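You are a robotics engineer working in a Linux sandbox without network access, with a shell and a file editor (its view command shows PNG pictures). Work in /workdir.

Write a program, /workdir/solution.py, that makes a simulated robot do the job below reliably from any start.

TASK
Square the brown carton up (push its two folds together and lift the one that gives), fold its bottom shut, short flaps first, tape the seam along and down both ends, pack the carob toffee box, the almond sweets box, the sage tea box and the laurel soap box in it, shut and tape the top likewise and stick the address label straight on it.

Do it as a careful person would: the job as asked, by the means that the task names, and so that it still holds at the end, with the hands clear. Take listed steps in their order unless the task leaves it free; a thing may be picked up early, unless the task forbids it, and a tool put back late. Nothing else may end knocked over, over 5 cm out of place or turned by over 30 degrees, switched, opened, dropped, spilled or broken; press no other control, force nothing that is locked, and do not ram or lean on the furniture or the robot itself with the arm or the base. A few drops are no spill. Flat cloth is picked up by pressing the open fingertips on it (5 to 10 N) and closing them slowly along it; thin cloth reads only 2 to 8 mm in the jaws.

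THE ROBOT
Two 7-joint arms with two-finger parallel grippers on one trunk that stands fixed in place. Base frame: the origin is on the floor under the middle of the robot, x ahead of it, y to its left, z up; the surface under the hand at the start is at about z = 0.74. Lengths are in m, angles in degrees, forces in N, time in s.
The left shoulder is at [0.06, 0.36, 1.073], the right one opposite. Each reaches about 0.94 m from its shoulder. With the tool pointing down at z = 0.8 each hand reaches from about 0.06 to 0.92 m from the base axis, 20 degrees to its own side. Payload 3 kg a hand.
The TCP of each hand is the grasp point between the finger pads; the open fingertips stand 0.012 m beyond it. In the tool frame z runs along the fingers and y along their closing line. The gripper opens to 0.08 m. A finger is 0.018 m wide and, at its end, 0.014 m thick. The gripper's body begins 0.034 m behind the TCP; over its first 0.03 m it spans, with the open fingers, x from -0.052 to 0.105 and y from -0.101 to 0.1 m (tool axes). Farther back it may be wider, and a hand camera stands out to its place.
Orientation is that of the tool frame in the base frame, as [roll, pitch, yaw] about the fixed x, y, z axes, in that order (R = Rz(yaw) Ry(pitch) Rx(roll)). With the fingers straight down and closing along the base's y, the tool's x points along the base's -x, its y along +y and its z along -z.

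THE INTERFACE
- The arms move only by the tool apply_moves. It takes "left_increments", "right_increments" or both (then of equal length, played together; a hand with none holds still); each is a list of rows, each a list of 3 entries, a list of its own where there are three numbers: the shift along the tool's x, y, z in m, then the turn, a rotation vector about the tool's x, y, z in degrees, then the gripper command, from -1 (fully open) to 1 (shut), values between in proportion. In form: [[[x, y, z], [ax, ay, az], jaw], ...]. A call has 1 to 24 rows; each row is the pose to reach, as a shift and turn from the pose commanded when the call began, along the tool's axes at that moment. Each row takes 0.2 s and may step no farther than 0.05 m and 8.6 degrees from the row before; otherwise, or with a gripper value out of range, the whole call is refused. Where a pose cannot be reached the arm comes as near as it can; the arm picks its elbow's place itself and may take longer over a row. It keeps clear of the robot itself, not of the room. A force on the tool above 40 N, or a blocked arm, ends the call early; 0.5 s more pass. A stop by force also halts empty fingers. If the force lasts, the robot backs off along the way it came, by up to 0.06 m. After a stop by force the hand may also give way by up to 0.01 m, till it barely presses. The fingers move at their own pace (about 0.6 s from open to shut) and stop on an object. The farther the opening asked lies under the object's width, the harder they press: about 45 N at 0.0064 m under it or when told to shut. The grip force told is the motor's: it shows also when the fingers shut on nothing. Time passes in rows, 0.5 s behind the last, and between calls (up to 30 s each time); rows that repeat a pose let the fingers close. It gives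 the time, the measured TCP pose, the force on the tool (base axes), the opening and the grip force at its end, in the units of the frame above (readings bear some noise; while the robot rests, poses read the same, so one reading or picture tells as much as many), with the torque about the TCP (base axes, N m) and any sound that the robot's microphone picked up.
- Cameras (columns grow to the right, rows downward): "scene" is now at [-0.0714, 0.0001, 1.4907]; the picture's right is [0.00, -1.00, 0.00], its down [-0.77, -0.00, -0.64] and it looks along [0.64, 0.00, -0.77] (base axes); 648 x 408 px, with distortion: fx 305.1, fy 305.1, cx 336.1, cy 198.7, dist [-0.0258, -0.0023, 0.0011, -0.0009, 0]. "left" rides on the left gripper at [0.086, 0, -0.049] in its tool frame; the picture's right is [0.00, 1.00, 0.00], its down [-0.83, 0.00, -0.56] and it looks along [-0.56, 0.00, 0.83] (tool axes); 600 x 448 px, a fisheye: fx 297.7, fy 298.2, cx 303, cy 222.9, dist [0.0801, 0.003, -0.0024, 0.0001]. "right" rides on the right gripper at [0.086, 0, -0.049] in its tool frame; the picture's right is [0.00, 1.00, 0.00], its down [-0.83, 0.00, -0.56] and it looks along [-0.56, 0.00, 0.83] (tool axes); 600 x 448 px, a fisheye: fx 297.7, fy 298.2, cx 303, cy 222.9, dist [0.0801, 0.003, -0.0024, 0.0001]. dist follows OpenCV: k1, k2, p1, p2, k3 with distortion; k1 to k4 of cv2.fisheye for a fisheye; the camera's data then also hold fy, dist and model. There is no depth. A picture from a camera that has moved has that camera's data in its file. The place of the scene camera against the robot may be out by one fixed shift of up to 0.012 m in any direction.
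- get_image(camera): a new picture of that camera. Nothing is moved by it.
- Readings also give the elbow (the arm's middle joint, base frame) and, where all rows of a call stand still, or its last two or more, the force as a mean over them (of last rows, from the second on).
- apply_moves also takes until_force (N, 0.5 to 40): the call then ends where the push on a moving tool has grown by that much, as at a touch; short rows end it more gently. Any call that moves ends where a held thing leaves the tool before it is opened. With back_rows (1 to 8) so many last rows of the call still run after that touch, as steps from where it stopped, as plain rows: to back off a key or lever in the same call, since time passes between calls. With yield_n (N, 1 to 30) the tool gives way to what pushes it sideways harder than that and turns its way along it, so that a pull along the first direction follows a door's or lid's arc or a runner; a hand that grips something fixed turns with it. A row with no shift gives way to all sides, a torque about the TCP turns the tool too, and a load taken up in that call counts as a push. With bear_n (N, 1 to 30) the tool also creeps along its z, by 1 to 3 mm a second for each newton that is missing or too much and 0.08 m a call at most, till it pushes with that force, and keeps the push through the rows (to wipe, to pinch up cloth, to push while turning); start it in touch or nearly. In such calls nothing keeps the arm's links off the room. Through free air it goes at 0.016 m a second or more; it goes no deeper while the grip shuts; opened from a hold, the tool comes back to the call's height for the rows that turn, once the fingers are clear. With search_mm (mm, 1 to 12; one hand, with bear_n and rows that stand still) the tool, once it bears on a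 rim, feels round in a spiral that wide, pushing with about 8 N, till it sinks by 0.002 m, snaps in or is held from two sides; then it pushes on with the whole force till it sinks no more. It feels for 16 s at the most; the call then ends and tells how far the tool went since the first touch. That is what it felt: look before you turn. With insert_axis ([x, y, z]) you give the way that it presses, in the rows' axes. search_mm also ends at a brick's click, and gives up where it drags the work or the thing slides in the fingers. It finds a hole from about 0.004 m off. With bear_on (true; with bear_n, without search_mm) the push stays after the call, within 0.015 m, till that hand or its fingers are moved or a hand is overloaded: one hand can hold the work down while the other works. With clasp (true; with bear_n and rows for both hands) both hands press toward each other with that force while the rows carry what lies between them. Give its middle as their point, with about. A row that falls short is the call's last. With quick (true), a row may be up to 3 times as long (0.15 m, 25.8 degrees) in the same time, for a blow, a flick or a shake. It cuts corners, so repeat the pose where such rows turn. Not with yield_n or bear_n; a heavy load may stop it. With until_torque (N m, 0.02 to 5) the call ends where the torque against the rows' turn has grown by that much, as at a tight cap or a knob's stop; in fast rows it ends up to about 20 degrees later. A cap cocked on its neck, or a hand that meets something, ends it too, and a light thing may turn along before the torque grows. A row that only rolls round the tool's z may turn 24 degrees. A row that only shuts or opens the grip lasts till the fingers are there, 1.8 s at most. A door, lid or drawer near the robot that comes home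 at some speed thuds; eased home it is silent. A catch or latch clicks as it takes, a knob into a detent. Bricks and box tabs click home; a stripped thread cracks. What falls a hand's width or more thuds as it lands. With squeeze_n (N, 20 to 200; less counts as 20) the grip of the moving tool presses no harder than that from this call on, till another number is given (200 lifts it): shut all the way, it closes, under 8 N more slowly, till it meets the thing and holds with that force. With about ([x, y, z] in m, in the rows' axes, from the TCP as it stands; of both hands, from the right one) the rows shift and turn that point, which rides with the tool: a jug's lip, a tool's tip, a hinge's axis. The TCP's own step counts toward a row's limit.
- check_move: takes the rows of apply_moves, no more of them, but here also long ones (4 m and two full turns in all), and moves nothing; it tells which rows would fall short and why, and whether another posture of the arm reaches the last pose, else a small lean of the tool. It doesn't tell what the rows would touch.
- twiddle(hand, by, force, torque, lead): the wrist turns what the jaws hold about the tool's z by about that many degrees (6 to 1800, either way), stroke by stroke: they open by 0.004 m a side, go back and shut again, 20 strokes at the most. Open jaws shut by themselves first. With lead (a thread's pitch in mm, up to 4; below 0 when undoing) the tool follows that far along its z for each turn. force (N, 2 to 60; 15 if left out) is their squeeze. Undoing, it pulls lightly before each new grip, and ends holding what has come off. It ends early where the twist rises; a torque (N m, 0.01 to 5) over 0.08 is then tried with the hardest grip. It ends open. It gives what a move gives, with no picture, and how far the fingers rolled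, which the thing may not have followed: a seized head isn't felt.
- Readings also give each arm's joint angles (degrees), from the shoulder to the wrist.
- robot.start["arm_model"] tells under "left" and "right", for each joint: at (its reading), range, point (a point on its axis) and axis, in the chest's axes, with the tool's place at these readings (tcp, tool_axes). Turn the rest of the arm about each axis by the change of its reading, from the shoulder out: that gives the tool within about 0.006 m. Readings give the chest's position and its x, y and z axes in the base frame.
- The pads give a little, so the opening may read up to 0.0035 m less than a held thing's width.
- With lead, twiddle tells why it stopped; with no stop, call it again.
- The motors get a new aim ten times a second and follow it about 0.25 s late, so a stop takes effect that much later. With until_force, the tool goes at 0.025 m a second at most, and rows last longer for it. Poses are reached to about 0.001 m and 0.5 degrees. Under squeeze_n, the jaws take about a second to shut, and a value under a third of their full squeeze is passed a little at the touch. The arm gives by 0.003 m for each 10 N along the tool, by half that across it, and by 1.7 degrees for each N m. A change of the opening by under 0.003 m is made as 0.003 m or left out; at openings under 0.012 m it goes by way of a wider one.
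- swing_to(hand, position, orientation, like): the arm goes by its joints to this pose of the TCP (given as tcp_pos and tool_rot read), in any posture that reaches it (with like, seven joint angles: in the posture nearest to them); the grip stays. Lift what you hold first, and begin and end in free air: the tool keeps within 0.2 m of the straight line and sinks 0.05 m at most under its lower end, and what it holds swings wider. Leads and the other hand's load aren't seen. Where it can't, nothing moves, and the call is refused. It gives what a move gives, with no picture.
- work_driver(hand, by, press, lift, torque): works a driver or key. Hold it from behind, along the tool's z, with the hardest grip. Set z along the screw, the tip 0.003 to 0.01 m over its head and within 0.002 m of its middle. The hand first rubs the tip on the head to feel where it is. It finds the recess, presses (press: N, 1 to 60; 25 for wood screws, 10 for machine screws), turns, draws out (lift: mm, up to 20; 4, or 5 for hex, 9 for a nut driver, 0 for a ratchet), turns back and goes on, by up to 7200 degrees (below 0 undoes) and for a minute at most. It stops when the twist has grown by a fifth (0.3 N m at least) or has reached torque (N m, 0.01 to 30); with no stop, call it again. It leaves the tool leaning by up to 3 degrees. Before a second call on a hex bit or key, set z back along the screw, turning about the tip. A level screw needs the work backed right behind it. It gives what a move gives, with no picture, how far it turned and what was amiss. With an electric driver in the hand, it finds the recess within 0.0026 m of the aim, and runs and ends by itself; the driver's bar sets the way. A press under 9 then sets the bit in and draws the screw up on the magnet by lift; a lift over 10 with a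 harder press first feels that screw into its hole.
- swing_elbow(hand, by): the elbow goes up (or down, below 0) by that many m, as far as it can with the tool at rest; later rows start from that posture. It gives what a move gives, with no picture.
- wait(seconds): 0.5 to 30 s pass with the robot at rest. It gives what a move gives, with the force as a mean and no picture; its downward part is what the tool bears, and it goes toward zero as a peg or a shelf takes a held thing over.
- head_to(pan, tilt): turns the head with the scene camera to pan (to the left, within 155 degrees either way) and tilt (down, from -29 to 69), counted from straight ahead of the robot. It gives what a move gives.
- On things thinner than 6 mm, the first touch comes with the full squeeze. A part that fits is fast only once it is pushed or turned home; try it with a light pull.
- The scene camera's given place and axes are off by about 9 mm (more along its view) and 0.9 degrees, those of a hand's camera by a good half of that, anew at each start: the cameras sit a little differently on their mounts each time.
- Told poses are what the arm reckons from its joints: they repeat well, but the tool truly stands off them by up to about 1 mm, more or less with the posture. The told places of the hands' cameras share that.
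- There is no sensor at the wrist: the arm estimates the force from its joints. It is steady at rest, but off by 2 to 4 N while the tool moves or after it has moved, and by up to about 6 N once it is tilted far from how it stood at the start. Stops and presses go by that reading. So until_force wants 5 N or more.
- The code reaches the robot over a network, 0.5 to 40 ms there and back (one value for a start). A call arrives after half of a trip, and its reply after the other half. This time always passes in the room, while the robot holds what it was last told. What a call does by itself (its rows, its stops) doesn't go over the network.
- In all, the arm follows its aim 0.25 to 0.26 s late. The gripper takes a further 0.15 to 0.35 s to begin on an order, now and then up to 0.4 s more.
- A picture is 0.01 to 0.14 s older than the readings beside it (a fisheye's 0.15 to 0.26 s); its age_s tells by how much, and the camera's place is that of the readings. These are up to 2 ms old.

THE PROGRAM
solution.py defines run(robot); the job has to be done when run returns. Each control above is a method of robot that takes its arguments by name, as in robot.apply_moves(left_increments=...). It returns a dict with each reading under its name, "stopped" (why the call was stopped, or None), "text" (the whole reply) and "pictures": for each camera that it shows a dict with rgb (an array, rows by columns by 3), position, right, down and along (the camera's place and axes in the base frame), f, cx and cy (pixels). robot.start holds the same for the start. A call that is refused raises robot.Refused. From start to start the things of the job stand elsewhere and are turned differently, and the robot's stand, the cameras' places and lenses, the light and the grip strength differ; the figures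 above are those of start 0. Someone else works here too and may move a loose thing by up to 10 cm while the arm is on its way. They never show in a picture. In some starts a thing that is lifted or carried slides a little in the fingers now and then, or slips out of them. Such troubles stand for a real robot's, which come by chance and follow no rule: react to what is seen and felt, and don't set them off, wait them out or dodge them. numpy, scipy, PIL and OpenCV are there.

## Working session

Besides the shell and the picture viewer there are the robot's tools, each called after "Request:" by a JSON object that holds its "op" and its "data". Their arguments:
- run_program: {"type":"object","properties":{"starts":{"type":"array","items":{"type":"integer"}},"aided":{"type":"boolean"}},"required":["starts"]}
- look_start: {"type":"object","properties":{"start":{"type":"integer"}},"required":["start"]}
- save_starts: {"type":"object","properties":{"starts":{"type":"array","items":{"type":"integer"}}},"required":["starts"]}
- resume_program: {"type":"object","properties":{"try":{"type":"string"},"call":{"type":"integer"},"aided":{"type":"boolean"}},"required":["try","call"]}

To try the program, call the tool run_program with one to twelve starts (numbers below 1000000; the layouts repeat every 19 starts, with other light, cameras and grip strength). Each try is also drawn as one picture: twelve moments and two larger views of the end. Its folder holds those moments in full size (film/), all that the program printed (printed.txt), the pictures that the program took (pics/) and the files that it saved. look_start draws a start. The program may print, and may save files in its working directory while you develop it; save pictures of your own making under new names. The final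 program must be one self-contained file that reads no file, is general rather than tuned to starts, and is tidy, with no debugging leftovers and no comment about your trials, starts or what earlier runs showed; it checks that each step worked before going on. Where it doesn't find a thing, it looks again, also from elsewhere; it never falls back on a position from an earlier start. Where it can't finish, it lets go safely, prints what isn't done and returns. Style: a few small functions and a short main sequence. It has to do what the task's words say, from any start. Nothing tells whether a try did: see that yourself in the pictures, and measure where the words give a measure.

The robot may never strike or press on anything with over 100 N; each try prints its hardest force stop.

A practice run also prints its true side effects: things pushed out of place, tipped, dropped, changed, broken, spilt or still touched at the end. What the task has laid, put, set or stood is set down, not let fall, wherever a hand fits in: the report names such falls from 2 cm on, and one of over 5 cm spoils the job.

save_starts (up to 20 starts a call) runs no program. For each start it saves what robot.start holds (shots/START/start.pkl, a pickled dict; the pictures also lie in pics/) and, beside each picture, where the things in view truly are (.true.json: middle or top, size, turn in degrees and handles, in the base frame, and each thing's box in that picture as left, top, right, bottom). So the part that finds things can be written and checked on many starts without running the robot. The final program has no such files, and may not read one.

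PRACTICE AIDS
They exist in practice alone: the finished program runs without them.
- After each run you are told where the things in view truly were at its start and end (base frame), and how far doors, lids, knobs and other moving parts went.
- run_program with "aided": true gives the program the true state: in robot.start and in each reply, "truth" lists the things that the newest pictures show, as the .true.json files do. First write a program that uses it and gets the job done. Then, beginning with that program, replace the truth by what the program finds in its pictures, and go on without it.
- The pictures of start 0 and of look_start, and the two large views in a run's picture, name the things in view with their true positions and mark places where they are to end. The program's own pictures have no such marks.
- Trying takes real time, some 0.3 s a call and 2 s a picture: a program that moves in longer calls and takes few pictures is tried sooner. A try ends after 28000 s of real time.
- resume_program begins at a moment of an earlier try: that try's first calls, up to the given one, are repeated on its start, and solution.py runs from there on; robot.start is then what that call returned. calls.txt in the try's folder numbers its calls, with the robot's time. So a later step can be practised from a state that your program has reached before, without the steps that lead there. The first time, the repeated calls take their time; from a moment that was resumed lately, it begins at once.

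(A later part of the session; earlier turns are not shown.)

View /workdir/tmp/a.jpg

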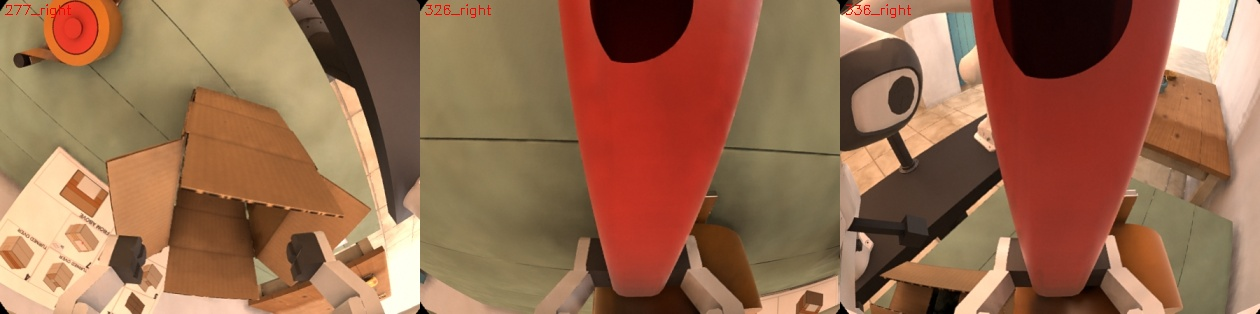

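Request:
{"op": "run_program", "data": {"starts": [133,134,135,136,137,138,139,140,141,142,143,144]}}

```text
start 133: the program ran to its end; ended at 970 s after 627 calls; force stops 0; side effects: none; picture: runs/124_start133/film.png
truly, at the start (base frame, m): brown carton middle [0.557, -0.233, 0.742], turned -113.0 degrees; carob toffee box middle [0.452, -0.058, 0.756], turned -88.0 degrees; brown carton inside top [0.52, -0.218, 0.818], turned -113.0 degrees; almond sweets box middle [0.396, 0.173, 0.758], turned 113.0 degrees; sage tea box middle [0.393, 0.041, 0.76], turned 93.0 degrees; laurel soap box middle [0.5, 0.209, 0.755], turned 101.0 degrees; address label middle [0.648, 0.0, 0.815], turned -116.0 degrees; brown carton back bottom flap middle [0.421, -0.339, 0.751], turned to 0.0 degrees (shut 90.0, open 0.0); brown carton back wall middle [0.498, -0.371, 0.751], turned to 178.0 degrees (shut 90.0, open 0.0); brown carton back top flap middle [0.576, -0.404, 0.751], turned to 0.0 degrees (shut 90.0, open 0.0); brown carton front bottom flap middle [0.479, -0.201, 0.742], turned to 0.0 degrees (shut 90.0, open 0.0); brown carton left bottom flap middle [0.493, -0.179, 0.748], turned to 0.0 degrees (shut 90.0, open 0.0); brown carton left wall middle [0.566, -0.21, 0.748], turned to 2.0 degrees (shut 90.0, open 0.0); label feeder middle [0.671, -0.011, 0.777], turned -116.0 degrees; brown carton front top flap middle [0.634, -0.266, 0.742], turned to 0.0 degrees (shut 90.0, open 0.0); brown carton left top flap middle [0.64, -0.241, 0.748], turned to 0.0 degrees (shut 90.0, open 0.0)
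truly, at the end (base frame, m): brown carton middle [0.403, -0.159, 0.787], turned 43.0 degrees; address label middle [0.486, -0.239, 0.835], turned 134.0 degrees; red tape gun middle [0.547, -0.633, 0.769], turned -7.0 degrees; brown carton left top flap middle [0.41, -0.255, 0.829], turned to 89.9 degrees (shut 90.0, open 0.0); brown carton back top flap middle [0.486, -0.238, 0.833], turned to 90.2 degrees (shut 90.0, open 0.0); brown carton back wall middle [0.513, -0.266, 0.787], turned to 92.5 degrees (shut 90.0, open 0.0); brown carton left wall middle [0.384, -0.282, 0.787], turned to 87.5 degrees (shut 90.0, open 0.0); brown carton front top flap middle [0.429, -0.186, 0.833], turned to 90.2 degrees (shut 90.0, open 0.0)
truly, parts that move: brown carton back bottom flap turns from 90 (shut) to 0 (open) degrees: 0 at the start, -45.8 to 90.3 on the way, 90 at the end; brown carton back wall turns from 90 (shut) to 0 (open) degrees: 178 at the start, 46 to 178 on the way, 92.5 at the end; brown carton back top flap turns from 90 (shut) to 0 (open) degrees: 0 at the start, -64 to 90.3 on the way, 90.2 at the end; brown carton front bottom flap turns from 90 (shut) to 0 (open) degrees: 0 at the start, -45.3 to 90.3 on the way, 90.1 at the end; brown carton left bottom flap turns from 90 (shut) to 0 (open) degrees: 0 at the start, -0.3 to 107.2 on the way, 89.7 at the end; brown carton left wall turns from 90 (shut) to 0 (open) degrees: 2 at the start, 2 to 134 on the way, 87.5 at the end; brown carton front top flap turns from 90 (shut) to 0 (open) degrees: 0 at the start, -60.4 to 90.2 on the way, 90.2 at the end; brown carton left top flap turns from 90 (shut) to 0 (open) degrees: 0 at the start, 0 to 91.2 on the way, 89.9 at the end

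start 134: the program ran to its end; ended at 1048 s after 660 calls; force stops 0; side effects: none; picture: runs/124_start134/film.png
truly, at the start (base frame, m): brown carton middle [0.614, -0.239, 0.742], turned -81.0 degrees; carob toffee box middle [0.423, -0.016, 0.756], turned -120.0 degrees; brown carton inside top [0.575, -0.245, 0.818], turned -81.0 degrees; almond sweets box middle [0.442, 0.165, 0.758], turned -138.0 degrees; sage tea box middle [0.55, -0.044, 0.76], turned -77.0 degrees; laurel soap box middle [0.436, -0.267, 0.755], turned -50.0 degrees; address label middle [0.669, -0.047, 0.815], turned -91.0 degrees; label feeder middle [0.695, -0.048, 0.777], turned -91.0 degrees; brown carton back bottom flap middle [0.555, -0.4, 0.751], turned to 0.0 degrees (shut 90.0, open 0.0); brown carton front bottom flap middle [0.531, -0.252, 0.742], turned to 0.0 degrees (shut 90.0, open 0.0); brown carton left bottom flap middle [0.531, -0.227, 0.748], turned to 0.0 degrees (shut 90.0, open 0.0); brown carton back wall middle [0.638, -0.387, 0.751], turned to 178.0 degrees (shut 90.0, open 0.0); brown carton left wall middle [0.61, -0.214, 0.748], turned to 2.0 degrees (shut 90.0, open 0.0); red tape gun middle [0.573, -0.595, 0.769], turned -10.0 degrees; brown carton left top flap middle [0.689, -0.201, 0.748], turned to 0.0 degrees (shut 90.0, open 0.0); brown carton back top flap middle [0.721, -0.373, 0.751], turned to 0.0 degrees (shut 90.0, open 0.0)
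truly, at the end (base frame, m): brown carton middle [0.407, -0.195, 0.787], turned 37.0 degrees; address label middle [0.479, -0.287, 0.835], turned 126.0 degrees; brown carton back top flap middle [0.482, -0.283, 0.833], turned to 90.2 degrees (shut 90.0, open 0.0); brown carton left top flap middle [0.405, -0.292, 0.829], turned to 89.9 degrees (shut 90.0, open 0.0); red tape gun middle [0.578, -0.597, 0.769], turned -9.0 degrees; brown carton back wall middle [0.505, -0.314, 0.787], turned to 92.4 degrees (shut 90.0, open 0.0); brown carton left wall middle [0.375, -0.316, 0.787], turned to 87.6 degrees (shut 90.0, open 0.0); brown carton front top flap middle [0.43, -0.226, 0.833], turned to 90.2 degrees (shut 90.0, open 0.0); brown carton right top flap middle [0.508, -0.217, 0.829], turned to 89.9 degrees (shut 90.0, open 0.0)
truly, parts that move: brown carton back bottom flap turns from 90 (shut) to 0 (open) degrees: 0 at the start, -45.5 to 90.3 on the way, 90 at the end; brown carton front bottom flap turns from 90 (shut) to 0 (open) degrees: 0 at the start, -44.6 to 90.3 on the way, 90.1 at the end; brown carton left bottom flap turns from 90 (shut) to 0 (open) degrees: 0 at the start, -0.4 to 106.8 on the way, 89.7 at the end; brown carton back wall turns from 90 (shut) to 0 (open) degrees: 178 at the start, 46.4 to 178 on the way, 92.4 at the end; brown carton left wall turns from 90 (shut) to 0 (open) degrees: 2 at the start, 2 to 133.6 on the way, 87.6 at the end; brown carton left top flap turns from 90 (shut) to 0 (open) degrees: 0 at the start, 0 to 91.3 on the way, 89.9 at the end; brown carton back top flap turns from 90 (shut) to 0 (open) degrees: 0 at the start, -64.9 to 90.3 on the way, 90.2 at the end; brown carton front top flap turns from 90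 (shut) to 0 (open) degrees: 0 at the start, -59.9 to 90.2 on the way, 90.2 at the end

start 135: the program ran to its end; ended at 1112 s after 705 calls; force stops 0; side effects: none; picture: runs/124_start135/film.png
truly, at the start (base frame, m): brown carton middle [0.405, -0.175, 0.742], turned -90.0 degrees; carob toffee box middle [0.333, -0.025, 0.756], turned -179.0 degrees; brown carton inside top [0.365, -0.175, 0.818], turned -90.0 degrees; almond sweets box middle [0.368, 0.108, 0.758], turned 166.0 degrees; sage tea box middle [0.503, -0.034, 0.76], turned -175.0 degrees; laurel soap box middle [0.39, 0.211, 0.755], turned 57.0 degrees; address label middle [0.535, 0.08, 0.815], turned -90.0 degrees; brown carton back wall middle [0.405, -0.325, 0.751], turned to 178.0 degrees (shut 90.0, open 0.0); brown carton back top flap middle [0.489, -0.325, 0.751], turned to 0.0 degrees (shut 90.0, open 0.0); brown carton back bottom flap middle [0.321, -0.325, 0.751], turned to 0.0 degrees (shut 90.0, open 0.0); brown carton front top flap middle [0.489, -0.175, 0.742], turned to 0.0 degrees (shut 90.0, open 0.0); brown carton left wall middle [0.405, -0.15, 0.748], turned to 2.0 degrees (shut 90.0, open 0.0); brown carton left top flap middle [0.485, -0.15, 0.748], turned to 0.0 degrees (shut 90.0, open 0.0); label feeder middle [0.561, 0.08, 0.777], turned -90.0 degrees; brown carton front bottom flap middle [0.321, -0.175, 0.742], turned to 0.0 degrees (shut 90.0, open 0.0); brown carton left bottom flap middle [0.325, -0.15, 0.748], turned to 0.0 degrees (shut 90.0, open 0.0)
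truly, at the end (base frame, m): brown carton middle [0.385, -0.12, 0.787], turned 43.0 degrees; address label middle [0.472, -0.199, 0.835], turned 131.0 degrees; red tape gun middle [0.449, -0.558, 0.769], turned 11.0 degrees; brown carton back top flap middle [0.468, -0.2, 0.833], turned to 90.2 degrees (shut 90.0, open 0.0); brown carton left top flap middle [0.392, -0.216, 0.829], turned to 89.9 degrees (shut 90.0, open 0.0); brown carton back wall middle [0.494, -0.228, 0.787], turned to 92.5 degrees (shut 90.0, open 0.0)
truly, parts that move: brown carton back wall turns from 90 (shut) to 0 (open) degrees: 178 at the start, 46.1 to 178 on the way, 92.5 at the end; brown carton back top flap turns from 90 (shut) to 0 (open) degrees: 0 at the start, -68.1 to 90.3 on the way, 90.2 at the end; brown carton back bottom flap turns from 90 (shut) to 0 (open) degrees: 0 at the start, -45.1 to 90.3 on the way, 90 at the end; brown carton front top flap turns from 90 (shut) to 0 (open) degrees: 0 at the start, -62.3 to 90.3 on the way, 90.2 at the end; brown carton left wall turns from 90 (shut) to 0 (open) degrees: 2 at the start, 2 to 133.9 on the way, 87.5 at the end; brown carton left top flap turns from 90 (shut) to 0 (open) degrees: 0 at the start, 0 to 93.8 on the way, 89.9 at the end; brown carton front bottom flap turns from 90 (shut) to 0 (open) degrees: 0 at the start, -44.4 to 90.3 on the way, 90 at the end; brown carton left bottom flap turns from 90 (shut) to 0 (open) degrees: 0 at the start, 0 to 108.7 on the way, 89.7 at the end
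a move was stopped (stopped in row 5 (left hand): the held thing left the tool; the commanded pose is now the measured one)
a move was stopped (stopped in row 4 (left hand): the held thing left the tool; the commanded pose is now the measured one)

start 136: the program ran to its end; ended at 1061 s after 670 calls; force stops 0; side effects: none; picture: runs/124_start136/film.png
truly, at the start (base frame, m): brown carton middle [0.405, -0.175, 0.742], turned -90.0 degrees; carob toffee box middle [0.282, -0.033, 0.756], turned -5.0 degrees; brown carton inside top [0.365, -0.175, 0.818], turned -90.0 degrees; almond sweets box middle [0.29, 0.152, 0.758], turned -76.0 degrees; sage tea box middle [0.442, 0.012, 0.76], turned -52.0 degrees; laurel soap box middle [0.468, 0.212, 0.755], turned -92.0 degrees; address label middle [0.535, 0.08, 0.815], turned -90.0 degrees; label feeder middle [0.561, 0.08, 0.777], turned -90.0 degrees; brown carton back top flap middle [0.489, -0.325, 0.751], turned to 0.0 degrees (shut 90.0, open 0.0); brown carton back wall middle [0.405, -0.325, 0.751], turned to 178.0 degrees (shut 90.0, open 0.0); red tape gun middle [0.444, -0.556, 0.769], turned 10.0 degrees; brown carton back bottom flap middle [0.321, -0.325, 0.751], turned to 0.0 degrees (shut 90.0, open 0.0); brown carton front top flap middle [0.489, -0.175, 0.742], turned to 0.0 degrees (shut 90.0, open 0.0); leaflet middle [0.809, -0.25, 0.873], turned -90.0 degrees; brown carton left top flap middle [0.485, -0.15, 0.748], turned to 0.0 degrees (shut 90.0, open 0.0); brown carton left wall middle [0.405, -0.15, 0.748], turned to 2.0 degrees (shut 90.0, open 0.0)
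truly, at the end (base frame, m): brown carton middle [0.371, -0.17, 0.787], turned 46.0 degrees; address label middle [0.452, -0.248, 0.835], turned 137.0 degrees; red tape gun middle [0.449, -0.556, 0.769], turned 12.0 degrees; brown carton back top flap middle [0.458, -0.246, 0.833], turned to 90.3 degrees (shut 90.0, open 0.0); brown carton left top flap middle [0.383, -0.265, 0.829], turned to 90.0 degrees (shut 90.0, open 0.0); brown carton back wall middle [0.486, -0.272, 0.787], turned to 92.6 degrees (shut 90.0, open 0.0); brown carton left wall middle [0.357, -0.294, 0.787], turned to 87.4 degrees (shut 90.0, open 0.0); brown carton front top flap middle [0.399, -0.196, 0.833], turned to 90.3 degrees (shut 90.0, open 0.0)
truly, parts that move: brown carton back top flap turns from 90 (shut) to 0 (open) degrees: 0 at the start, -66.5 to 90.3 on the way, 90.3 at the end; brown carton back wall turns from 90 (shut) to 0 (open) degrees: 178 at the start, 46.8 to 178 on the way, 92.6 at the end; brown carton back bottom flap turns from 90 (shut) to 0 (open) degrees: 0 at the start, -45.4 to 90.3 on the way, 90 at the end; brown carton front top flap turns from 90 (shut) to 0 (open) degrees: 0 at the start, -62.9 to 90.3 on the way, 90.3 at the end; brown carton left top flap turns from 90 (shut) to 0 (open) degrees: 0 at the start, 0 to 91.4 on the way, 90 at the end; brown carton left wall turns from 90 (shut) to 0 (open) degrees: 2 at the start, 2 to 133.2 on the way, 87.4 at the end; brown carton front bottom flap turns from 90 (shut) to 0 (open) degrees: 0 at the start, -45.2 to 90.3 on the way, 90 at the end; brown carton left bottom flap turns from 90 (shut) to 0 (open) degrees: 0 at the start, -0.1 to 108.5 on the way, 89.7 at the end

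start 137: the program ran to its end; ended at 1002 s after 651 calls; force stops 0; side effects: none; picture: runs/124_start137/film.png
truly, at the start (base frame, m): brown carton middle [0.405, -0.125, 0.742], turned -90.0 degrees; carob toffee box middle [0.296, 0.278, 0.756], turned 166.0 degrees; brown carton inside top [0.365, -0.125, 0.818], turned -90.0 degrees; almond sweets box middle [0.301, 0.123, 0.758], turned -172.0 degrees; sage tea box middle [0.426, 0.055, 0.76], turned -107.0 degrees; laurel soap box middle [0.419, 0.171, 0.755], turned 22.0 degrees; address label middle [0.535, 0.13, 0.815], turned -90.0 degrees; brown carton front top flap middle [0.489, -0.125, 0.742], turned to 0.0 degrees (shut 90.0, open 0.0); brown carton left top flap middle [0.485, -0.1, 0.748], turned to 0.0 degrees (shut 90.0, open 0.0); brown carton back top flap middle [0.489, -0.275, 0.751], turned to 0.0 degrees (shut 90.0, open 0.0); brown carton left wall middle [0.405, -0.1, 0.748], turned to 2.0 degrees (shut 90.0, open 0.0); brown carton back wall middle [0.405, -0.275, 0.751], turned to 178.0 degrees (shut 90.0, open 0.0); label feeder middle [0.561, 0.13, 0.777], turned -90.0 degrees; brown carton left bottom flap middle [0.325, -0.1, 0.748], turned to 0.0 degrees (shut 90.0, open 0.0); brown carton front bottom flap middle [0.321, -0.125, 0.742], turned to 0.0 degrees (shut 90.0, open 0.0); brown carton back bottom flap middle [0.321, -0.275, 0.751], turned to 0.0 degrees (shut 90.0, open 0.0)
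truly, at the end (base frame, m): brown carton middle [0.37, -0.111, 0.787], turned 45.0 degrees; address label middle [0.459, -0.184, 0.835], turned 136.0 degrees; red tape gun middle [0.45, -0.505, 0.769], turned 11.0 degrees; brown carton left top flap middle [0.381, -0.207, 0.829], turned to 89.9 degrees (shut 90.0, open 0.0); brown carton back top flap middle [0.457, -0.187, 0.833], turned to 90.3 degrees (shut 90.0, open 0.0)
truly, parts that move: brown carton front top flap turns from 90 (shut) to 0 (open) degrees: 0 at the start, -65.8 to 90.3 on the way, 90.3 at the end; brown carton left top flap turns from 90 (shut) to 0 (open) degrees: 0 at the start, 0 to 90.9 on the way, 89.9 at the end; brown carton back top flap turns from 90 (shut) to 0 (open) degrees: 0 at the start, -67.5 to 90.3 on the way, 90.3 at the end; brown carton left wall turns from 90 (shut) to 0 (open) degrees: 2 at the start, 2 to 133.8 on the way, 87.6 at the end; brown carton back wall turns from 90 (shut) to 0 (open) degrees: 178 at the start, 46.2 to 178 on the way, 92.4 at the end; brown carton left bottom flap turns from 90 (shut) to 0 (open) degrees: 0 at the start, 0 to 106.7 on the way, 89.7 at the end; brown carton front bottom flap turns from 90 (shut) to 0 (open) degrees: 0 at the start, -44.9 to 90.3 on the way, 90 at the end; brown carton back bottom flap turns from 90 (shut) to 0 (open) degrees: 0 at the start, -45 to 90.3 on the way, 90 at the end

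start 138: the program ran to its end; ended at 1029 s after 656 calls; force stops 0; side effects: none; picture: runs/124_start138/film.png
truly, at the start (base frame, m): brown carton middle [0.362, -0.209, 0.742], turned -68.0 degrees; carob toffee box middle [0.306, 0.054, 0.756], turned 44.0 degrees; brown carton inside top [0.326, -0.223, 0.818], turned -68.0 degrees; almond sweets box middle [0.49, 0.23, 0.758], turned 71.0 degrees; sage tea box middle [0.429, -0.015, 0.76], turned 95.0 degrees; laurel soap box middle [0.456, 0.093, 0.755], turned 122.0 degrees; address label middle [0.593, 0.069, 0.815], turned -79.0 degrees; brown carton back wall middle [0.419, -0.348, 0.751], turned to 178.0 degrees (shut 90.0, open 0.0); brown carton back top flap middle [0.496, -0.316, 0.751], turned to 0.0 degrees (shut 90.0, open 0.0); brown carton back bottom flap middle [0.341, -0.379, 0.751], turned to 0.0 degrees (shut 90.0, open 0.0); label feeder middle [0.619, 0.074, 0.777], turned -79.0 degrees; red tape gun middle [0.459, -0.529, 0.769], turned 6.0 degrees; brown carton front top flap middle [0.44, -0.177, 0.742], turned to 0.0 degrees (shut 90.0, open 0.0); brown carton left wall middle [0.353, -0.185, 0.748], turned to 2.0 degrees (shut 90.0, open 0.0); brown carton left top flap middle [0.427, -0.155, 0.748], turned to 0.0 degrees (shut 90.0, open 0.0); brown carton front bottom flap middle [0.285, -0.24, 0.742], turned to 0.0 degrees (shut 90.0, open 0.0)
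truly, at the end (base frame, m): brown carton middle [0.421, -0.082, 0.787], turned 35.0 degrees; address label middle [0.489, -0.176, 0.835], turned 126.0 degrees; red tape gun middle [0.463, -0.527, 0.769], turned 7.0 degrees
truly, parts that move: brown carton back wall turns from 90 (shut) to 0 (open) degrees: 178 at the start, 46.4 to 178 on the way, 92.4 at the end; brown carton back top flap turns from 90 (shut) to 0 (open) degrees: 0 at the start, -64.3 to 90.2 on the way, 90.2 at the end; brown carton back bottom flap turns from 90 (shut) to 0 (open) degrees: 0 at the start, -45.4 to 90.3 on the way, 90 at the end; brown carton front top flap turns from 90 (shut) to 0 (open) degrees: 0 at the start, -64.6 to 90.3 on the way, 90.2 at the end; brown carton left wall turns from 90 (shut) to 0 (open) degrees: 2 at the start, 2 to 133.6 on the way, 87.6 at the end; brown carton left top flap turns from 90 (shut) to 0 (open) degrees: 0 at the start, 0 to 91.4 on the way, 89.9 at the end; brown carton front bottom flap turns from 90 (shut) to 0 (open) degrees: 0 at the start, -44.8 to 90.3 on the way, 90 at the end; brown carton left bottom flap turns from 90 (shut) to 0 (open) degrees: 0 at the start, -0.2 to 106.7 on the way, 89.7 at the end

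start 139: the program ran to its end; ended at 1095 s after 708 calls; force stops 0; side effects: none; picture: runs/124_start139/film.png
truly, at the start (base frame, m): brown carton middle [0.59, -0.213, 0.742], turned -79.0 degrees; carob toffee box middle [0.449, 0.021, 0.756], turned -71.0 degrees; brown carton inside top [0.551, -0.221, 0.818], turned -79.0 degrees; almond sweets box middle [0.53, 0.2, 0.758], turned -133.0 degrees; sage tea box middle [0.613, -0.042, 0.76], turned 147.0 degrees; laurel soap box middle [0.554, 0.068, 0.755], turned -16.0 degrees; address label middle [0.75, -0.03, 0.815], turned -81.0 degrees; brown carton left bottom flap middle [0.507, -0.204, 0.748], turned to 0.0 degrees (shut 90.0, open 0.0); brown carton front bottom flap middle [0.507, -0.229, 0.742], turned to 0.0 degrees (shut 90.0, open 0.0); brown carton back bottom flap middle [0.536, -0.376, 0.751], turned to 0.0 degrees (shut 90.0, open 0.0); brown carton left wall middle [0.585, -0.189, 0.748], turned to 2.0 degrees (shut 90.0, open 0.0); brown carton back wall middle [0.618, -0.36, 0.751], turned to 178.0 degrees (shut 90.0, open 0.0); brown carton left top flap middle [0.664, -0.173, 0.748], turned to 0.0 degrees (shut 90.0, open 0.0); brown carton front top flap middle [0.672, -0.197, 0.742], turned to 0.0 degrees (shut 90.0, open 0.0); brown carton back top flap middle [0.701, -0.344, 0.751], turned to 0.0 degrees (shut 90.0, open 0.0); label feeder middle [0.775, -0.026, 0.777], turned -81.0 degrees
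truly, at the end (base frame, m): brown carton middle [0.44, -0.169, 0.787], turned 30.0 degrees; address label middle [0.466, -0.203, 0.835], turned 119.0 degrees; brown carton back top flap middle [0.502, -0.267, 0.833], turned to 90.2 degrees (shut 90.0, open 0.0); brown carton left top flap middle [0.424, -0.265, 0.829], turned to 89.9 degrees (shut 90.0, open 0.0); brown carton back wall middle [0.521, -0.3, 0.787], turned to 92.4 degrees (shut 90.0, open 0.0); red tape gun middle [0.615, -0.624, 0.769], turned -13.0 degrees; brown carton left wall middle [0.392, -0.285, 0.787], turned to 87.6 degrees (shut 90.0, open 0.0); brown carton front top flap middle [0.458, -0.203, 0.833], turned to 90.2 degrees (shut 90.0, open 0.0); brown carton right top flap middle [0.536, -0.204, 0.829], turned to 89.9 degrees (shut 90.0, open 0.0)
truly, parts that move: brown carton left bottom flap turns from 90 (shut) to 0 (open) degrees: 0 at the start, -0.3 to 106.8 on the way, 89.7 at the end; brown carton front bottom flap turns from 90 (shut) to 0 (open) degrees: 0 at the start, -44.5 to 90.3 on the way, 90 at the end; brown carton back bottom flap turns from 90 (shut) to 0 (open) degrees: 0 at the start, -45.2 to 90.3 on the way, 90 at the end; brown carton left wall turns from 90 (shut) to 0 (open) degrees: 2 at the start, 2 to 134.3 on the way, 87.6 at the end; brown carton back wall turns from 90 (shut) to 0 (open) degrees: 178 at the start, 45.7 to 178 on the way, 92.4 at the end; brown carton left top flap turns from 90 (shut) to 0 (open) degrees: 0 at the start, 0 to 93.2 on the way, 89.9 at the end; brown carton front top flap turns from 90 (shut) to 0 (open) degrees: 0 at the start, -59.3 to 90.3 on the way, 90.2 at the end; brown carton back top flap turns from 90 (shut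) to 0 (open) degrees: 0 at the start, -67.3 to 90.3 on the way, 90.2 at the end
a move was stopped (stopped in row 5 (left hand): the held thing left the tool; the commanded pose is now the measured one)
a move was stopped (stopped in row 5 (right hand): the held thing left the tool; the commanded pose is now the measured one)
a move was stopped (stopped in row 6 (left hand): the held thing left the tool; the commanded pose is now the measured one)

start 140: the program ran to its end; ended at 1072 s after 665 calls; force stops 0; side effects: none; picture: runs/124_start140/film.png
truly, at the start (base frame, m): brown carton middle [0.586, -0.197, 0.742], turned 177.0 degrees; carob toffee box middle [0.38, 0.117, 0.756], turned -91.0 degrees; brown carton inside top [0.588, -0.158, 0.818], turned 177.0 degrees; almond sweets box middle [0.371, 0.218, 0.758], turned -93.0 degrees; sage tea box middle [0.556, 0.21, 0.76], turned 173.0 degrees; laurel soap box middle [0.469, 0.004, 0.755], turned -49.0 degrees; address label middle [0.635, 0.08, 0.815], turned -90.0 degrees; brown carton back top flap middle [0.432, -0.273, 0.751], turned to 0.0 degrees (shut 90.0, open 0.0); brown carton front top flap middle [0.582, -0.281, 0.742], turned to 0.0 degrees (shut 90.0, open 0.0); brown carton back wall middle [0.436, -0.189, 0.751], turned to 178.0 degrees (shut 90.0, open 0.0); brown carton left top flap middle [0.607, -0.278, 0.748], turned to 0.0 degrees (shut 90.0, open 0.0); brown carton right wall middle [0.411, -0.188, 0.744], turned to 2.0 degrees (shut 90.0, open 0.0); brown carton left wall middle [0.611, -0.199, 0.748], turned to 2.0 degrees (shut 90.0, open 0.0); label feeder middle [0.661, 0.08, 0.777], turned -90.0 degrees; brown carton back bottom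 flap middle [0.441, -0.106, 0.751], turned to 0.0 degrees (shut 90.0, open 0.0); brown carton right bottom flap middle [0.416, -0.108, 0.744], turned to -0.0 degrees (shut 90.0, open 0.0)
truly, at the end (base frame, m): brown carton middle [0.417, -0.088, 0.787], turned 34.0 degrees; address label middle [0.444, -0.122, 0.835], turned 124.0 degrees; red tape gun middle [0.547, -0.553, 0.769], turned 11.0 degrees; brown carton back top flap middle [0.487, -0.179, 0.833], turned to 90.2 degrees (shut 90.0, open 0.0)
truly, parts that move: brown carton back top flap turns from 90 (shut) to 0 (open) degrees: 0 at the start, -65.6 to 90.3 on the way, 90.2 at the end; brown carton front top flap turns from 90 (shut) to 0 (open) degrees: 0 at the start, -68.8 to 90.3 on the way, 90.2 at the end; brown carton back wall turns from 90 (shut) to 0 (open) degrees: 178 at the start, 46 to 178 on the way, 92.5 at the end; brown carton left top flap turns from 90 (shut) to 0 (open) degrees: 0 at the start, 0 to 92.5 on the way, 89.9 at the end; brown carton right wall turns from 90 (shut) to 0 (open) degrees: 2 at the start, 2 to 134 on the way, 87.5 at the end; brown carton left wall turns from 90 (shut) to 0 (open) degrees: 2 at the start, 2 to 134 on the way, 87.5 at the end; brown carton back bottom flap turns from 90 (shut) to 0 (open) degrees: 0 at the start, -45.3 to 90.3 on the way, 90 at the end; brown carton right bottom flap turns from 90 (shut) to 0 (open) degrees: -0 at the start, -0.1 to 108.9 on the way, 89.7 at the end
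the laurel soap box is not in the hand

start 141: the program ran to its end; ended at 1067 s after 684 calls; force stops 0; side effects: none; picture: runs/124_start141/film.png
truly, at the start (base frame, m): brown carton middle [0.485, -0.14, 0.742], turned -119.0 degrees; carob toffee box middle [0.36, 0.062, 0.756], turned -75.0 degrees; brown carton inside top [0.451, -0.121, 0.818], turned -119.0 degrees; almond sweets box middle [0.424, 0.171, 0.758], turned 0.0 degrees; sage tea box middle [0.429, 0.303, 0.76], turned -130.0 degrees; laurel soap box middle [0.499, 0.069, 0.755], turned -133.0 degrees; address label middle [0.605, 0.061, 0.815], turned -87.0 degrees; brown carton back top flap middle [0.485, -0.312, 0.751], turned to 0.0 degrees (shut 90.0, open 0.0); brown carton front top flap middle [0.558, -0.181, 0.742], turned to 0.0 degrees (shut 90.0, open 0.0); brown carton left top flap middle [0.567, -0.158, 0.748], turned to 0.0 degrees (shut 90.0, open 0.0); label feeder middle [0.631, 0.062, 0.777], turned -87.0 degrees; brown carton back wall middle [0.412, -0.271, 0.751], turned to 178.0 degrees (shut 90.0, open 0.0); leaflet middle [0.81, -0.105, 0.873], turned -91.0 degrees; brown carton left wall middle [0.497, -0.118, 0.748], turned to 2.0 degrees (shut 90.0, open 0.0); red tape gun middle [0.54, -0.533, 0.769], turned -4.0 degrees; brown carton back bottom flap middle [0.339, -0.23, 0.751], turned to 0.0 degrees (shut 90.0, open 0.0)
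truly, at the end (base frame, m): brown carton middle [0.398, -0.103, 0.787], turned 40.0 degrees; address label middle [0.473, -0.19, 0.835], turned 131.0 degrees; red tape gun middle [0.542, -0.534, 0.769], turned -2.0 degrees; brown carton back top flap middle [0.476, -0.187, 0.833], turned to 90.3 degrees (shut 90.0, open 0.0); brown carton left top flap middle [0.4, -0.199, 0.829], turned to 89.9 degrees (shut 90.0, open 0.0)
truly, parts that move: brown carton back top flap turns from 90 (shut) to 0 (open) degrees: 0 at the start, -68.1 to 90.3 on the way, 90.3 at the end; brown carton front top flap turns from 90 (shut) to 0 (open) degrees: 0 at the start, -62.1 to 90.3 on the way, 90.3 at the end; brown carton left top flap turns from 90 (shut) to 0 (open) degrees: 0 at the start, 0 to 91.9 on the way, 89.9 at the end; brown carton back wall turns from 90 (shut) to 0 (open) degrees: 178 at the start, 46.3 to 178 on the way, 92.4 at the end; brown carton left wall turns from 90 (shut) to 0 (open) degrees: 2 at the start, 2 to 133.7 on the way, 87.6 at the end; brown carton back bottom flap turns from 90 (shut) to 0 (open) degrees: 0 at the start, -45.6 to 90.3 on the way, 90 at the end; brown carton left bottom flap turns from 90 (shut) to 0 (open) degrees: 0 at the start, -0.2 to 107.3 on the way, 89.7 at the end; brown carton front bottom flap turns from 90 (shut) to 0 (open) degrees: 0 at the start, -45.2 to 90.3 on the way, 90 at the end
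a move was stopped (stopped in row 5 (left hand): the held thing left the tool; the commanded pose is now the measured one)
a move was stopped (stopped in row 5 (left hand): the held thing left the tool; the commanded pose is now the measured one)
a move was stopped (stopped in row 3 (left hand): the held thing left the tool; the commanded pose is now the measured one)

start 142: the program ran to its end; ended at 1184 s after 729 calls; force stops 0; side effects: none; picture: runs/124_start142/film.png
truly, at the start (base frame, m): brown carton middle [0.385, -0.112, 0.742], turned -72.0 degrees; carob toffee box middle [0.375, 0.104, 0.756], turned 130.0 degrees; brown carton inside top [0.348, -0.124, 0.818], turned -72.0 degrees; almond sweets box middle [0.346, 0.261, 0.758], turned -72.0 degrees; sage tea box middle [0.552, 0.095, 0.76], turned 80.0 degrees; laurel soap box middle [0.452, 0.247, 0.755], turned 108.0 degrees; address label middle [0.586, 0.231, 0.815], turned -101.0 degrees; brown carton back top flap middle [0.512, -0.227, 0.751], turned to 0.0 degrees (shut 90.0, open 0.0); label feeder middle [0.612, 0.226, 0.777], turned -101.0 degrees; brown carton back wall middle [0.433, -0.254, 0.751], turned to 178.0 degrees (shut 90.0, open 0.0); red tape gun middle [0.498, -0.414, 0.769], turned 27.0 degrees; brown carton front top flap middle [0.465, -0.085, 0.742], turned to 0.0 degrees (shut 90.0, open 0.0); leaflet middle [0.817, -0.207, 0.873], turned -88.0 degrees; brown carton left top flap middle [0.453, -0.063, 0.748], turned to 0.0 degrees (shut 90.0, open 0.0); brown carton back bottom flap middle [0.353, -0.28, 0.751], turned to 0.0 degrees (shut 90.0, open 0.0); brown carton left wall middle [0.377, -0.088, 0.748], turned to 2.0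 degrees (shut 90.0, open 0.0)
truly, at the end (base frame, m): brown carton middle [0.409, -0.028, 0.787], turned 42.0 degrees; address label middle [0.49, -0.11, 0.835], turned 132.0 degrees; red tape gun middle [0.5, -0.414, 0.769], turned 28.0 degrees
truly, parts that move: brown carton back top flap turns from 90 (shut) to 0 (open) degrees: 0 at the start, -67.7 to 90.3 on the way, 90.3 at the end; brown carton back wall turns from 90 (shut) to 0 (open) degrees: 178 at the start, 46.6 to 178 on the way, 92.5 at the end; brown carton front top flap turns from 90 (shut) to 0 (open) degrees: 0 at the start, -63.5 to 90.3 on the way, 90.3 at the end; brown carton left top flap turns from 90 (shut) to 0 (open) degrees: 0 at the start, 0 to 91.2 on the way, 90 at the end; brown carton back bottom flap turns from 90 (shut) to 0 (open) degrees: 0 at the start, -45.9 to 90.3 on the way, 90 at the end; brown carton left wall turns from 90 (shut) to 0 (open) degrees: 2 at the start, 2 to 133.4 on the way, 87.5 at the end; brown carton left bottom flap turns from 90 (shut) to 0 (open) degrees: 0 at the start, -0.1 to 107.1 on the way, 89.7 at the end; brown carton front bottom flap turns from 90 (shut) to 0 (open) degrees: 0 at the start, -45.4 to 90.3 on the way, 90.1 at the end
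a move was stopped (stopped in row 8 (left hand): the held thing left the tool; the commanded pose is now the measured one)
a move was stopped (stopped in row 4 (left hand): the held thing left the tool; the commanded pose is now the measured one)

start 143: the program ran to its end; ended at 1046 s after 666 calls; force stops 0; side effects: none; picture: runs/124_start143/film.png
truly, at the start (base frame, m): brown carton middle [0.416, -0.182, 0.742], turned -20.0 degrees; carob toffee box middle [0.502, 0.068, 0.756], turned -11.0 degrees; brown carton inside top [0.403, -0.219, 0.818], turned -20.0 degrees; almond sweets box middle [0.393, 0.173, 0.758], turned -2.0 degrees; sage tea box middle [0.381, 0.028, 0.76], turned -57.0 degrees; laurel soap box middle [0.513, 0.166, 0.755], turned 71.0 degrees; address label middle [0.631, 0.048, 0.815], turned -74.0 degrees; brown carton back bottom flap middle [0.528, -0.313, 0.751], turned to 0.0 degrees (shut 90.0, open 0.0); brown carton back wall middle [0.557, -0.234, 0.751], turned to 178.0 degrees (shut 90.0, open 0.0); red tape gun middle [0.479, -0.515, 0.769], turned -4.0 degrees; brown carton front bottom flap middle [0.387, -0.261, 0.742], turned to 0.0 degrees (shut 90.0, open 0.0); brown carton back top flap middle [0.586, -0.156, 0.751], turned to 0.0 degrees (shut 90.0, open 0.0); brown carton left bottom flap middle [0.365, -0.248, 0.748], turned to 0.0 degrees (shut 90.0, open 0.0); label feeder middle [0.656, 0.055, 0.777], turned -74.0 degrees; brown carton left wall middle [0.393, -0.173, 0.748], turned to 2.0 degrees (shut 90.0, open 0.0); brown carton front top flap middle [0.446, -0.103, 0.742], turned to 0.0 degrees (shut 90.0, open 0.0)
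truly, at the end (base frame, m): brown carton middle [0.411, -0.115, 0.787], turned 37.0 degrees; address label middle [0.482, -0.206, 0.835], turned 127.0 degrees; red tape gun middle [0.482, -0.518, 0.769], turned -2.0 degrees; brown carton back top flap middle [0.486, -0.203, 0.833], turned to 90.2 degrees (shut 90.0, open 0.0); brown carton left top flap middle [0.408, -0.211, 0.829], turned to 89.9 degrees (shut 90.0, open 0.0); brown carton back wall middle [0.509, -0.234, 0.787], turned to 92.6 degrees (shut 90.0, open 0.0)
truly, parts that move: brown carton back bottom flap turns from 90 (shut) to 0 (open) degrees: 0 at the start, -45.1 to 90.3 on the way, 90 at the end; brown carton back wall turns from 90 (shut) to 0 (open) degrees: 178 at the start, 45.7 to 178 on the way, 92.6 at the end; brown carton front bottom flap turns from 90 (shut) to 0 (open) degrees: 0 at the start, -44.7 to 90.3 on the way, 90 at the end; brown carton back top flap turns from 90 (shut) to 0 (open) degrees: 0 at the start, -66.8 to 90.2 on the way, 90.2 at the end; brown carton left bottom flap turns from 90 (shut) to 0 (open) degrees: 0 at the start, -0.6 to 107.8 on the way, 89.7 at the end; brown carton left wall turns from 90 (shut) to 0 (open) degrees: 2 at the start, 2 to 134.3 on the way, 87.4 at the end; brown carton front top flap turns from 90 (shut) to 0 (open) degrees: 0 at the start, -60.6 to 90.3 on the way, 90.2 at the end; brown carton left top flap turns from 90 (shut) to 0 (open) degrees: 0 at the start, 0 to 90.3 on the way, 89.9 at the end
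the carob toffee box is not in the hand

start 144: the program ran to its end; ended at 1063 s after 668 calls; force stops 0; side effects: none; picture: runs/124_start144/film.png
truly, at the start (base frame, m): brown carton middle [0.361, -0.209, 0.742], turned -4.0 degrees; carob toffee box middle [0.318, 0.047, 0.756], turned 163.0 degrees; brown carton inside top [0.359, -0.248, 0.818], turned -4.0 degrees; almond sweets box middle [0.304, 0.174, 0.758], turned 144.0 degrees; sage tea box middle [0.423, -0.002, 0.76], turned -170.0 degrees; laurel soap box middle [0.412, 0.171, 0.755], turned -77.0 degrees; address label middle [0.59, 0.021, 0.815], turned -82.0 degrees; label feeder middle [0.616, 0.024, 0.777], turned -82.0 degrees; brown carton back bottom flap middle [0.505, -0.303, 0.751], turned to 0.0 degrees (shut 90.0, open 0.0); brown carton back wall middle [0.511, -0.219, 0.751], turned to 178.0 degrees (shut 90.0, open 0.0); brown carton front bottom flap middle [0.355, -0.292, 0.742], turned to 0.0 degrees (shut 90.0, open 0.0); brown carton left bottom flap middle [0.331, -0.287, 0.748], turned to 0.0 degrees (shut 90.0, open 0.0); red tape gun middle [0.439, -0.521, 0.769], turned 3.0 degrees; brown carton back top flap middle [0.517, -0.136, 0.751], turned to 0.0 degrees (shut 90.0, open 0.0); brown carton right top flap middle [0.542, -0.141, 0.744], turned to -0.0 degrees (shut 90.0, open 0.0); brown carton left wall middle [0.336, -0.207, 0.748], turned to 2.0 degrees (shut 90.0, open 0.0)
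truly, at the end (base frame, m): brown carton middle [0.417, -0.125, 0.787], turned 35.0 degrees; address label middle [0.48, -0.221, 0.835], turned 125.0 degrees; red tape gun middle [0.442, -0.521, 0.769], turned 4.0 degrees; brown carton back top flap middle [0.489, -0.216, 0.833], turned to 90.3 degrees (shut 90.0, open 0.0); brown carton left top flap middle [0.411, -0.221, 0.829], turned to 89.9 degrees (shut 90.0, open 0.0); brown carton back wall middle [0.51, -0.247, 0.787], turned to 92.5 degrees (shut 90.0, open 0.0)
truly, parts that move: brown carton back bottom flap turns from 90 (shut) to 0 (open) degrees: 0 at the start, -45.1 to 90.3 on the way, 90 at the end; brown carton back wall turns from 90 (shut) to 0 (open) degrees: 178 at the start, 46.2 to 178 on the way, 92.5 at the end; brown carton front bottom flap turns from 90 (shut) to 0 (open) degrees: 0 at the start, -44.7 to 90.3 on the way, 90 at the end; brown carton left bottom flap turns from 90 (shut) to 0 (open) degrees: 0 at the start, -0.2 to 107.5 on the way, 89.7 at the end; brown carton back top flap turns from 90 (shut) to 0 (open) degrees: 0 at the start, -65.7 to 90.3 on the way, 90.3 at the end; brown carton right top flap turns from 90 (shut) to 0 (open) degrees: -0 at the start, -0 to 90 on the way, 89.9 at the end; brown carton left wall turns from 90 (shut) to 0 (open) degrees: 2 at the start, 2 to 133.8 on the way, 87.5 at the end; brown carton front top flap turns from 90 (shut) to 0 (open) degrees: 0 at the start, -70.8 to 90.3 on the way, 90.3 at the end
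```

```bash
cd /workdir; ls runs/124_start133 runs/124_start133/film; ls runs/124_start133/pics | grep png | tr '\n' ' '; for d in runs/124_start*; do echo $d $(wc -l < $d/printed.txt) $(grep -c -i "not done" $d/printed.txt); done; ls -t tmp/*.py | head -40; cat tmp/mont.py
```

```text
runs/124_start133:
calls.txt
film
film.png
pics
printed.txt
solution.py

runs/124_start133/film:
00_0s.png
01_58s.png
02_145s.png
03_240s.png
04_348s.png
05_451s.png
06_534s.png
07_642s.png
08_746s.png
09_841s.png
10_923s.png
11_970s.png
000_left.png 000_right.png 000_scene.png 002_left.png 003_right.png 006_scene.png 011_scene.png 012_scene.png 015_left.png 019_left.png 022_left.png 026_left.png 030_left.png 038_right.png 041_right.png 045_right.png 048_right.png 052_right.png 060_scene.png 071_left.png 090_left.png 096_left.png 114_left.png 121_left.png 122_right.png 123_scene.png 132_left.png 133_right.png 134_scene.png 141_left.png 142_right.png 143_scene.png 153_left.png 154_right.png 155_scene.png 159_left.png 160_right.png 161_scene.png 172_left.png 173_right.png 174_scene.png 178_left.png 179_right.png 180_scene.png 191_left.png 192_right.png 193_scene.png 197_left.png 198_right.png 199_scene.png 207_left.png 208_right.png 209_scene.png 215_left.png 216_right.png 217_scene.png 221_left.png 222_right.png 223_scene.png 227_left.png 228_right.png 229_scene.png 234_left.png 235_right.png 236_scene.png 240_left.png 241_right.png 242_scene.png 248_left.png 249_right.png 250_scene.png 256_left.png 257_right.png 258_scene.png 267_left.png 268_right.png 269_scene.png 273_right.png 279_right.png 283_right.png 289_right.png 290_left.png 291_scene.png 349_left.png 350_scene.png 351_scene.png 361_right.png 368_left.png 369_right.png 370_scene.png 379_left.png 380_right.png 381_scene.png 387_left.png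 388_right.png 389_scene.png 399_left.png 400_right.png 401_scene.png 407_left.png 408_right.png 409_scene.png 413_left.png 414_right.png 415_scene.png 420_left.png 429_left.png 430_right.png 431_scene.png 440_left.png 450_left.png 451_right.png 452_scene.png 462_left.png 471_left.png 472_right.png 473_scene.png 482_left.png 491_left.png 492_right.png 493_scene.png 505_left.png 506_right.png 507_scene.png 513_left.png 514_right.png 515_scene.png 519_left.png 520_right.png 521_scene.png 529_left.png 530_right.png 531_scene.png 534_right.png 540_right.png 543_right.png 549_right.png 550_left.png 551_scene.png 603_left.png 604_scene.png 605_scene.png 615_right.png 620_left.png 632_right.png 633_left.png 634_right.png 635_scene.png 655_left.png 656_right.png 657_scene.png 658_right.png runs/124_start133 0 0
runs/124_start134 0 0
runs/124_start135 2 0
runs/124_start136 0 0
runs/124_start137 0 0
runs/124_start138 0 0
runs/124_start139 3 0
runs/124_start140 1 0
runs/124_start141 3 0
runs/124_start142 2 0
runs/124_start143 1 0
runs/124_start144 0 0
tmp/final_120.py
tmp/hd2.py
tmp/l2.py
tmp/sim.py
tmp/hd.py
tmp/e2.py
tmp/e1.py
tmp/gfp.py
tmp/go.py
tmp/gs.py
tmp/lab.py
tmp/casts.py
tmp/pv.py
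tmp/final_118.py
tmp/benches2.py
tmp/b14.py
tmp/tilt2.py
tmp/tilt.py
tmp/room.py
tmp/sing.py
tmp/trap.py
tmp/benches.py
tmp/why2.py
tmp/why.py
tmp/final_114.py
tmp/x10.py
tmp/e.py
tmp/g9.py
tmp/g12.py
tmp/x9.py
tmp/x8.py
tmp/g11.py
tmp/g10.py
tmp/x7.py
tmp/g8.py
tmp/final_103.py
tmp/x6.py
tmp/g7.py
tmp/g6.py
tmp/g5.py
import sys,cv2,numpy as np
def mont(files,out,cols=3,scale=1.0,crop=None):
    ims=[cv2.imread(f) for f in files]
    if crop: ims=[i[crop[1]:crop[3],crop[0]:crop[2]] for i in ims]
    ims=[cv2.resize(i,None,fx=scale,fy=scale,interpolation=cv2.INTER_AREA if scale<1 else cv2.INTER_CUBIC) for i in ims]
    H=max(i.shape[0] for i in ims);W=max(i.shape[1] for i in ims)
    o=np.zeros((H*((len(ims)+cols-1)//cols),W*min(cols,len(ims)),3),np.uint8)
    for k,(i,f) in enumerate(zip(ims,files)):
        i=i.copy();cv2.putText(i,f.split('/')[-1][:-4],(4,14),0,.45,(0,0,255),1)
        o[k//cols*H:k//cols*H+i.shape[0],k%cols*W:k%cols*W+i.shape[1]]=i
    cv2.imwrite(out,o)
if __name__=='__main__':
    mont(sys.argv[3:],'/workdir/tmp/a.jpg',int(sys.argv[1]),float(sys.argv[2]))
```

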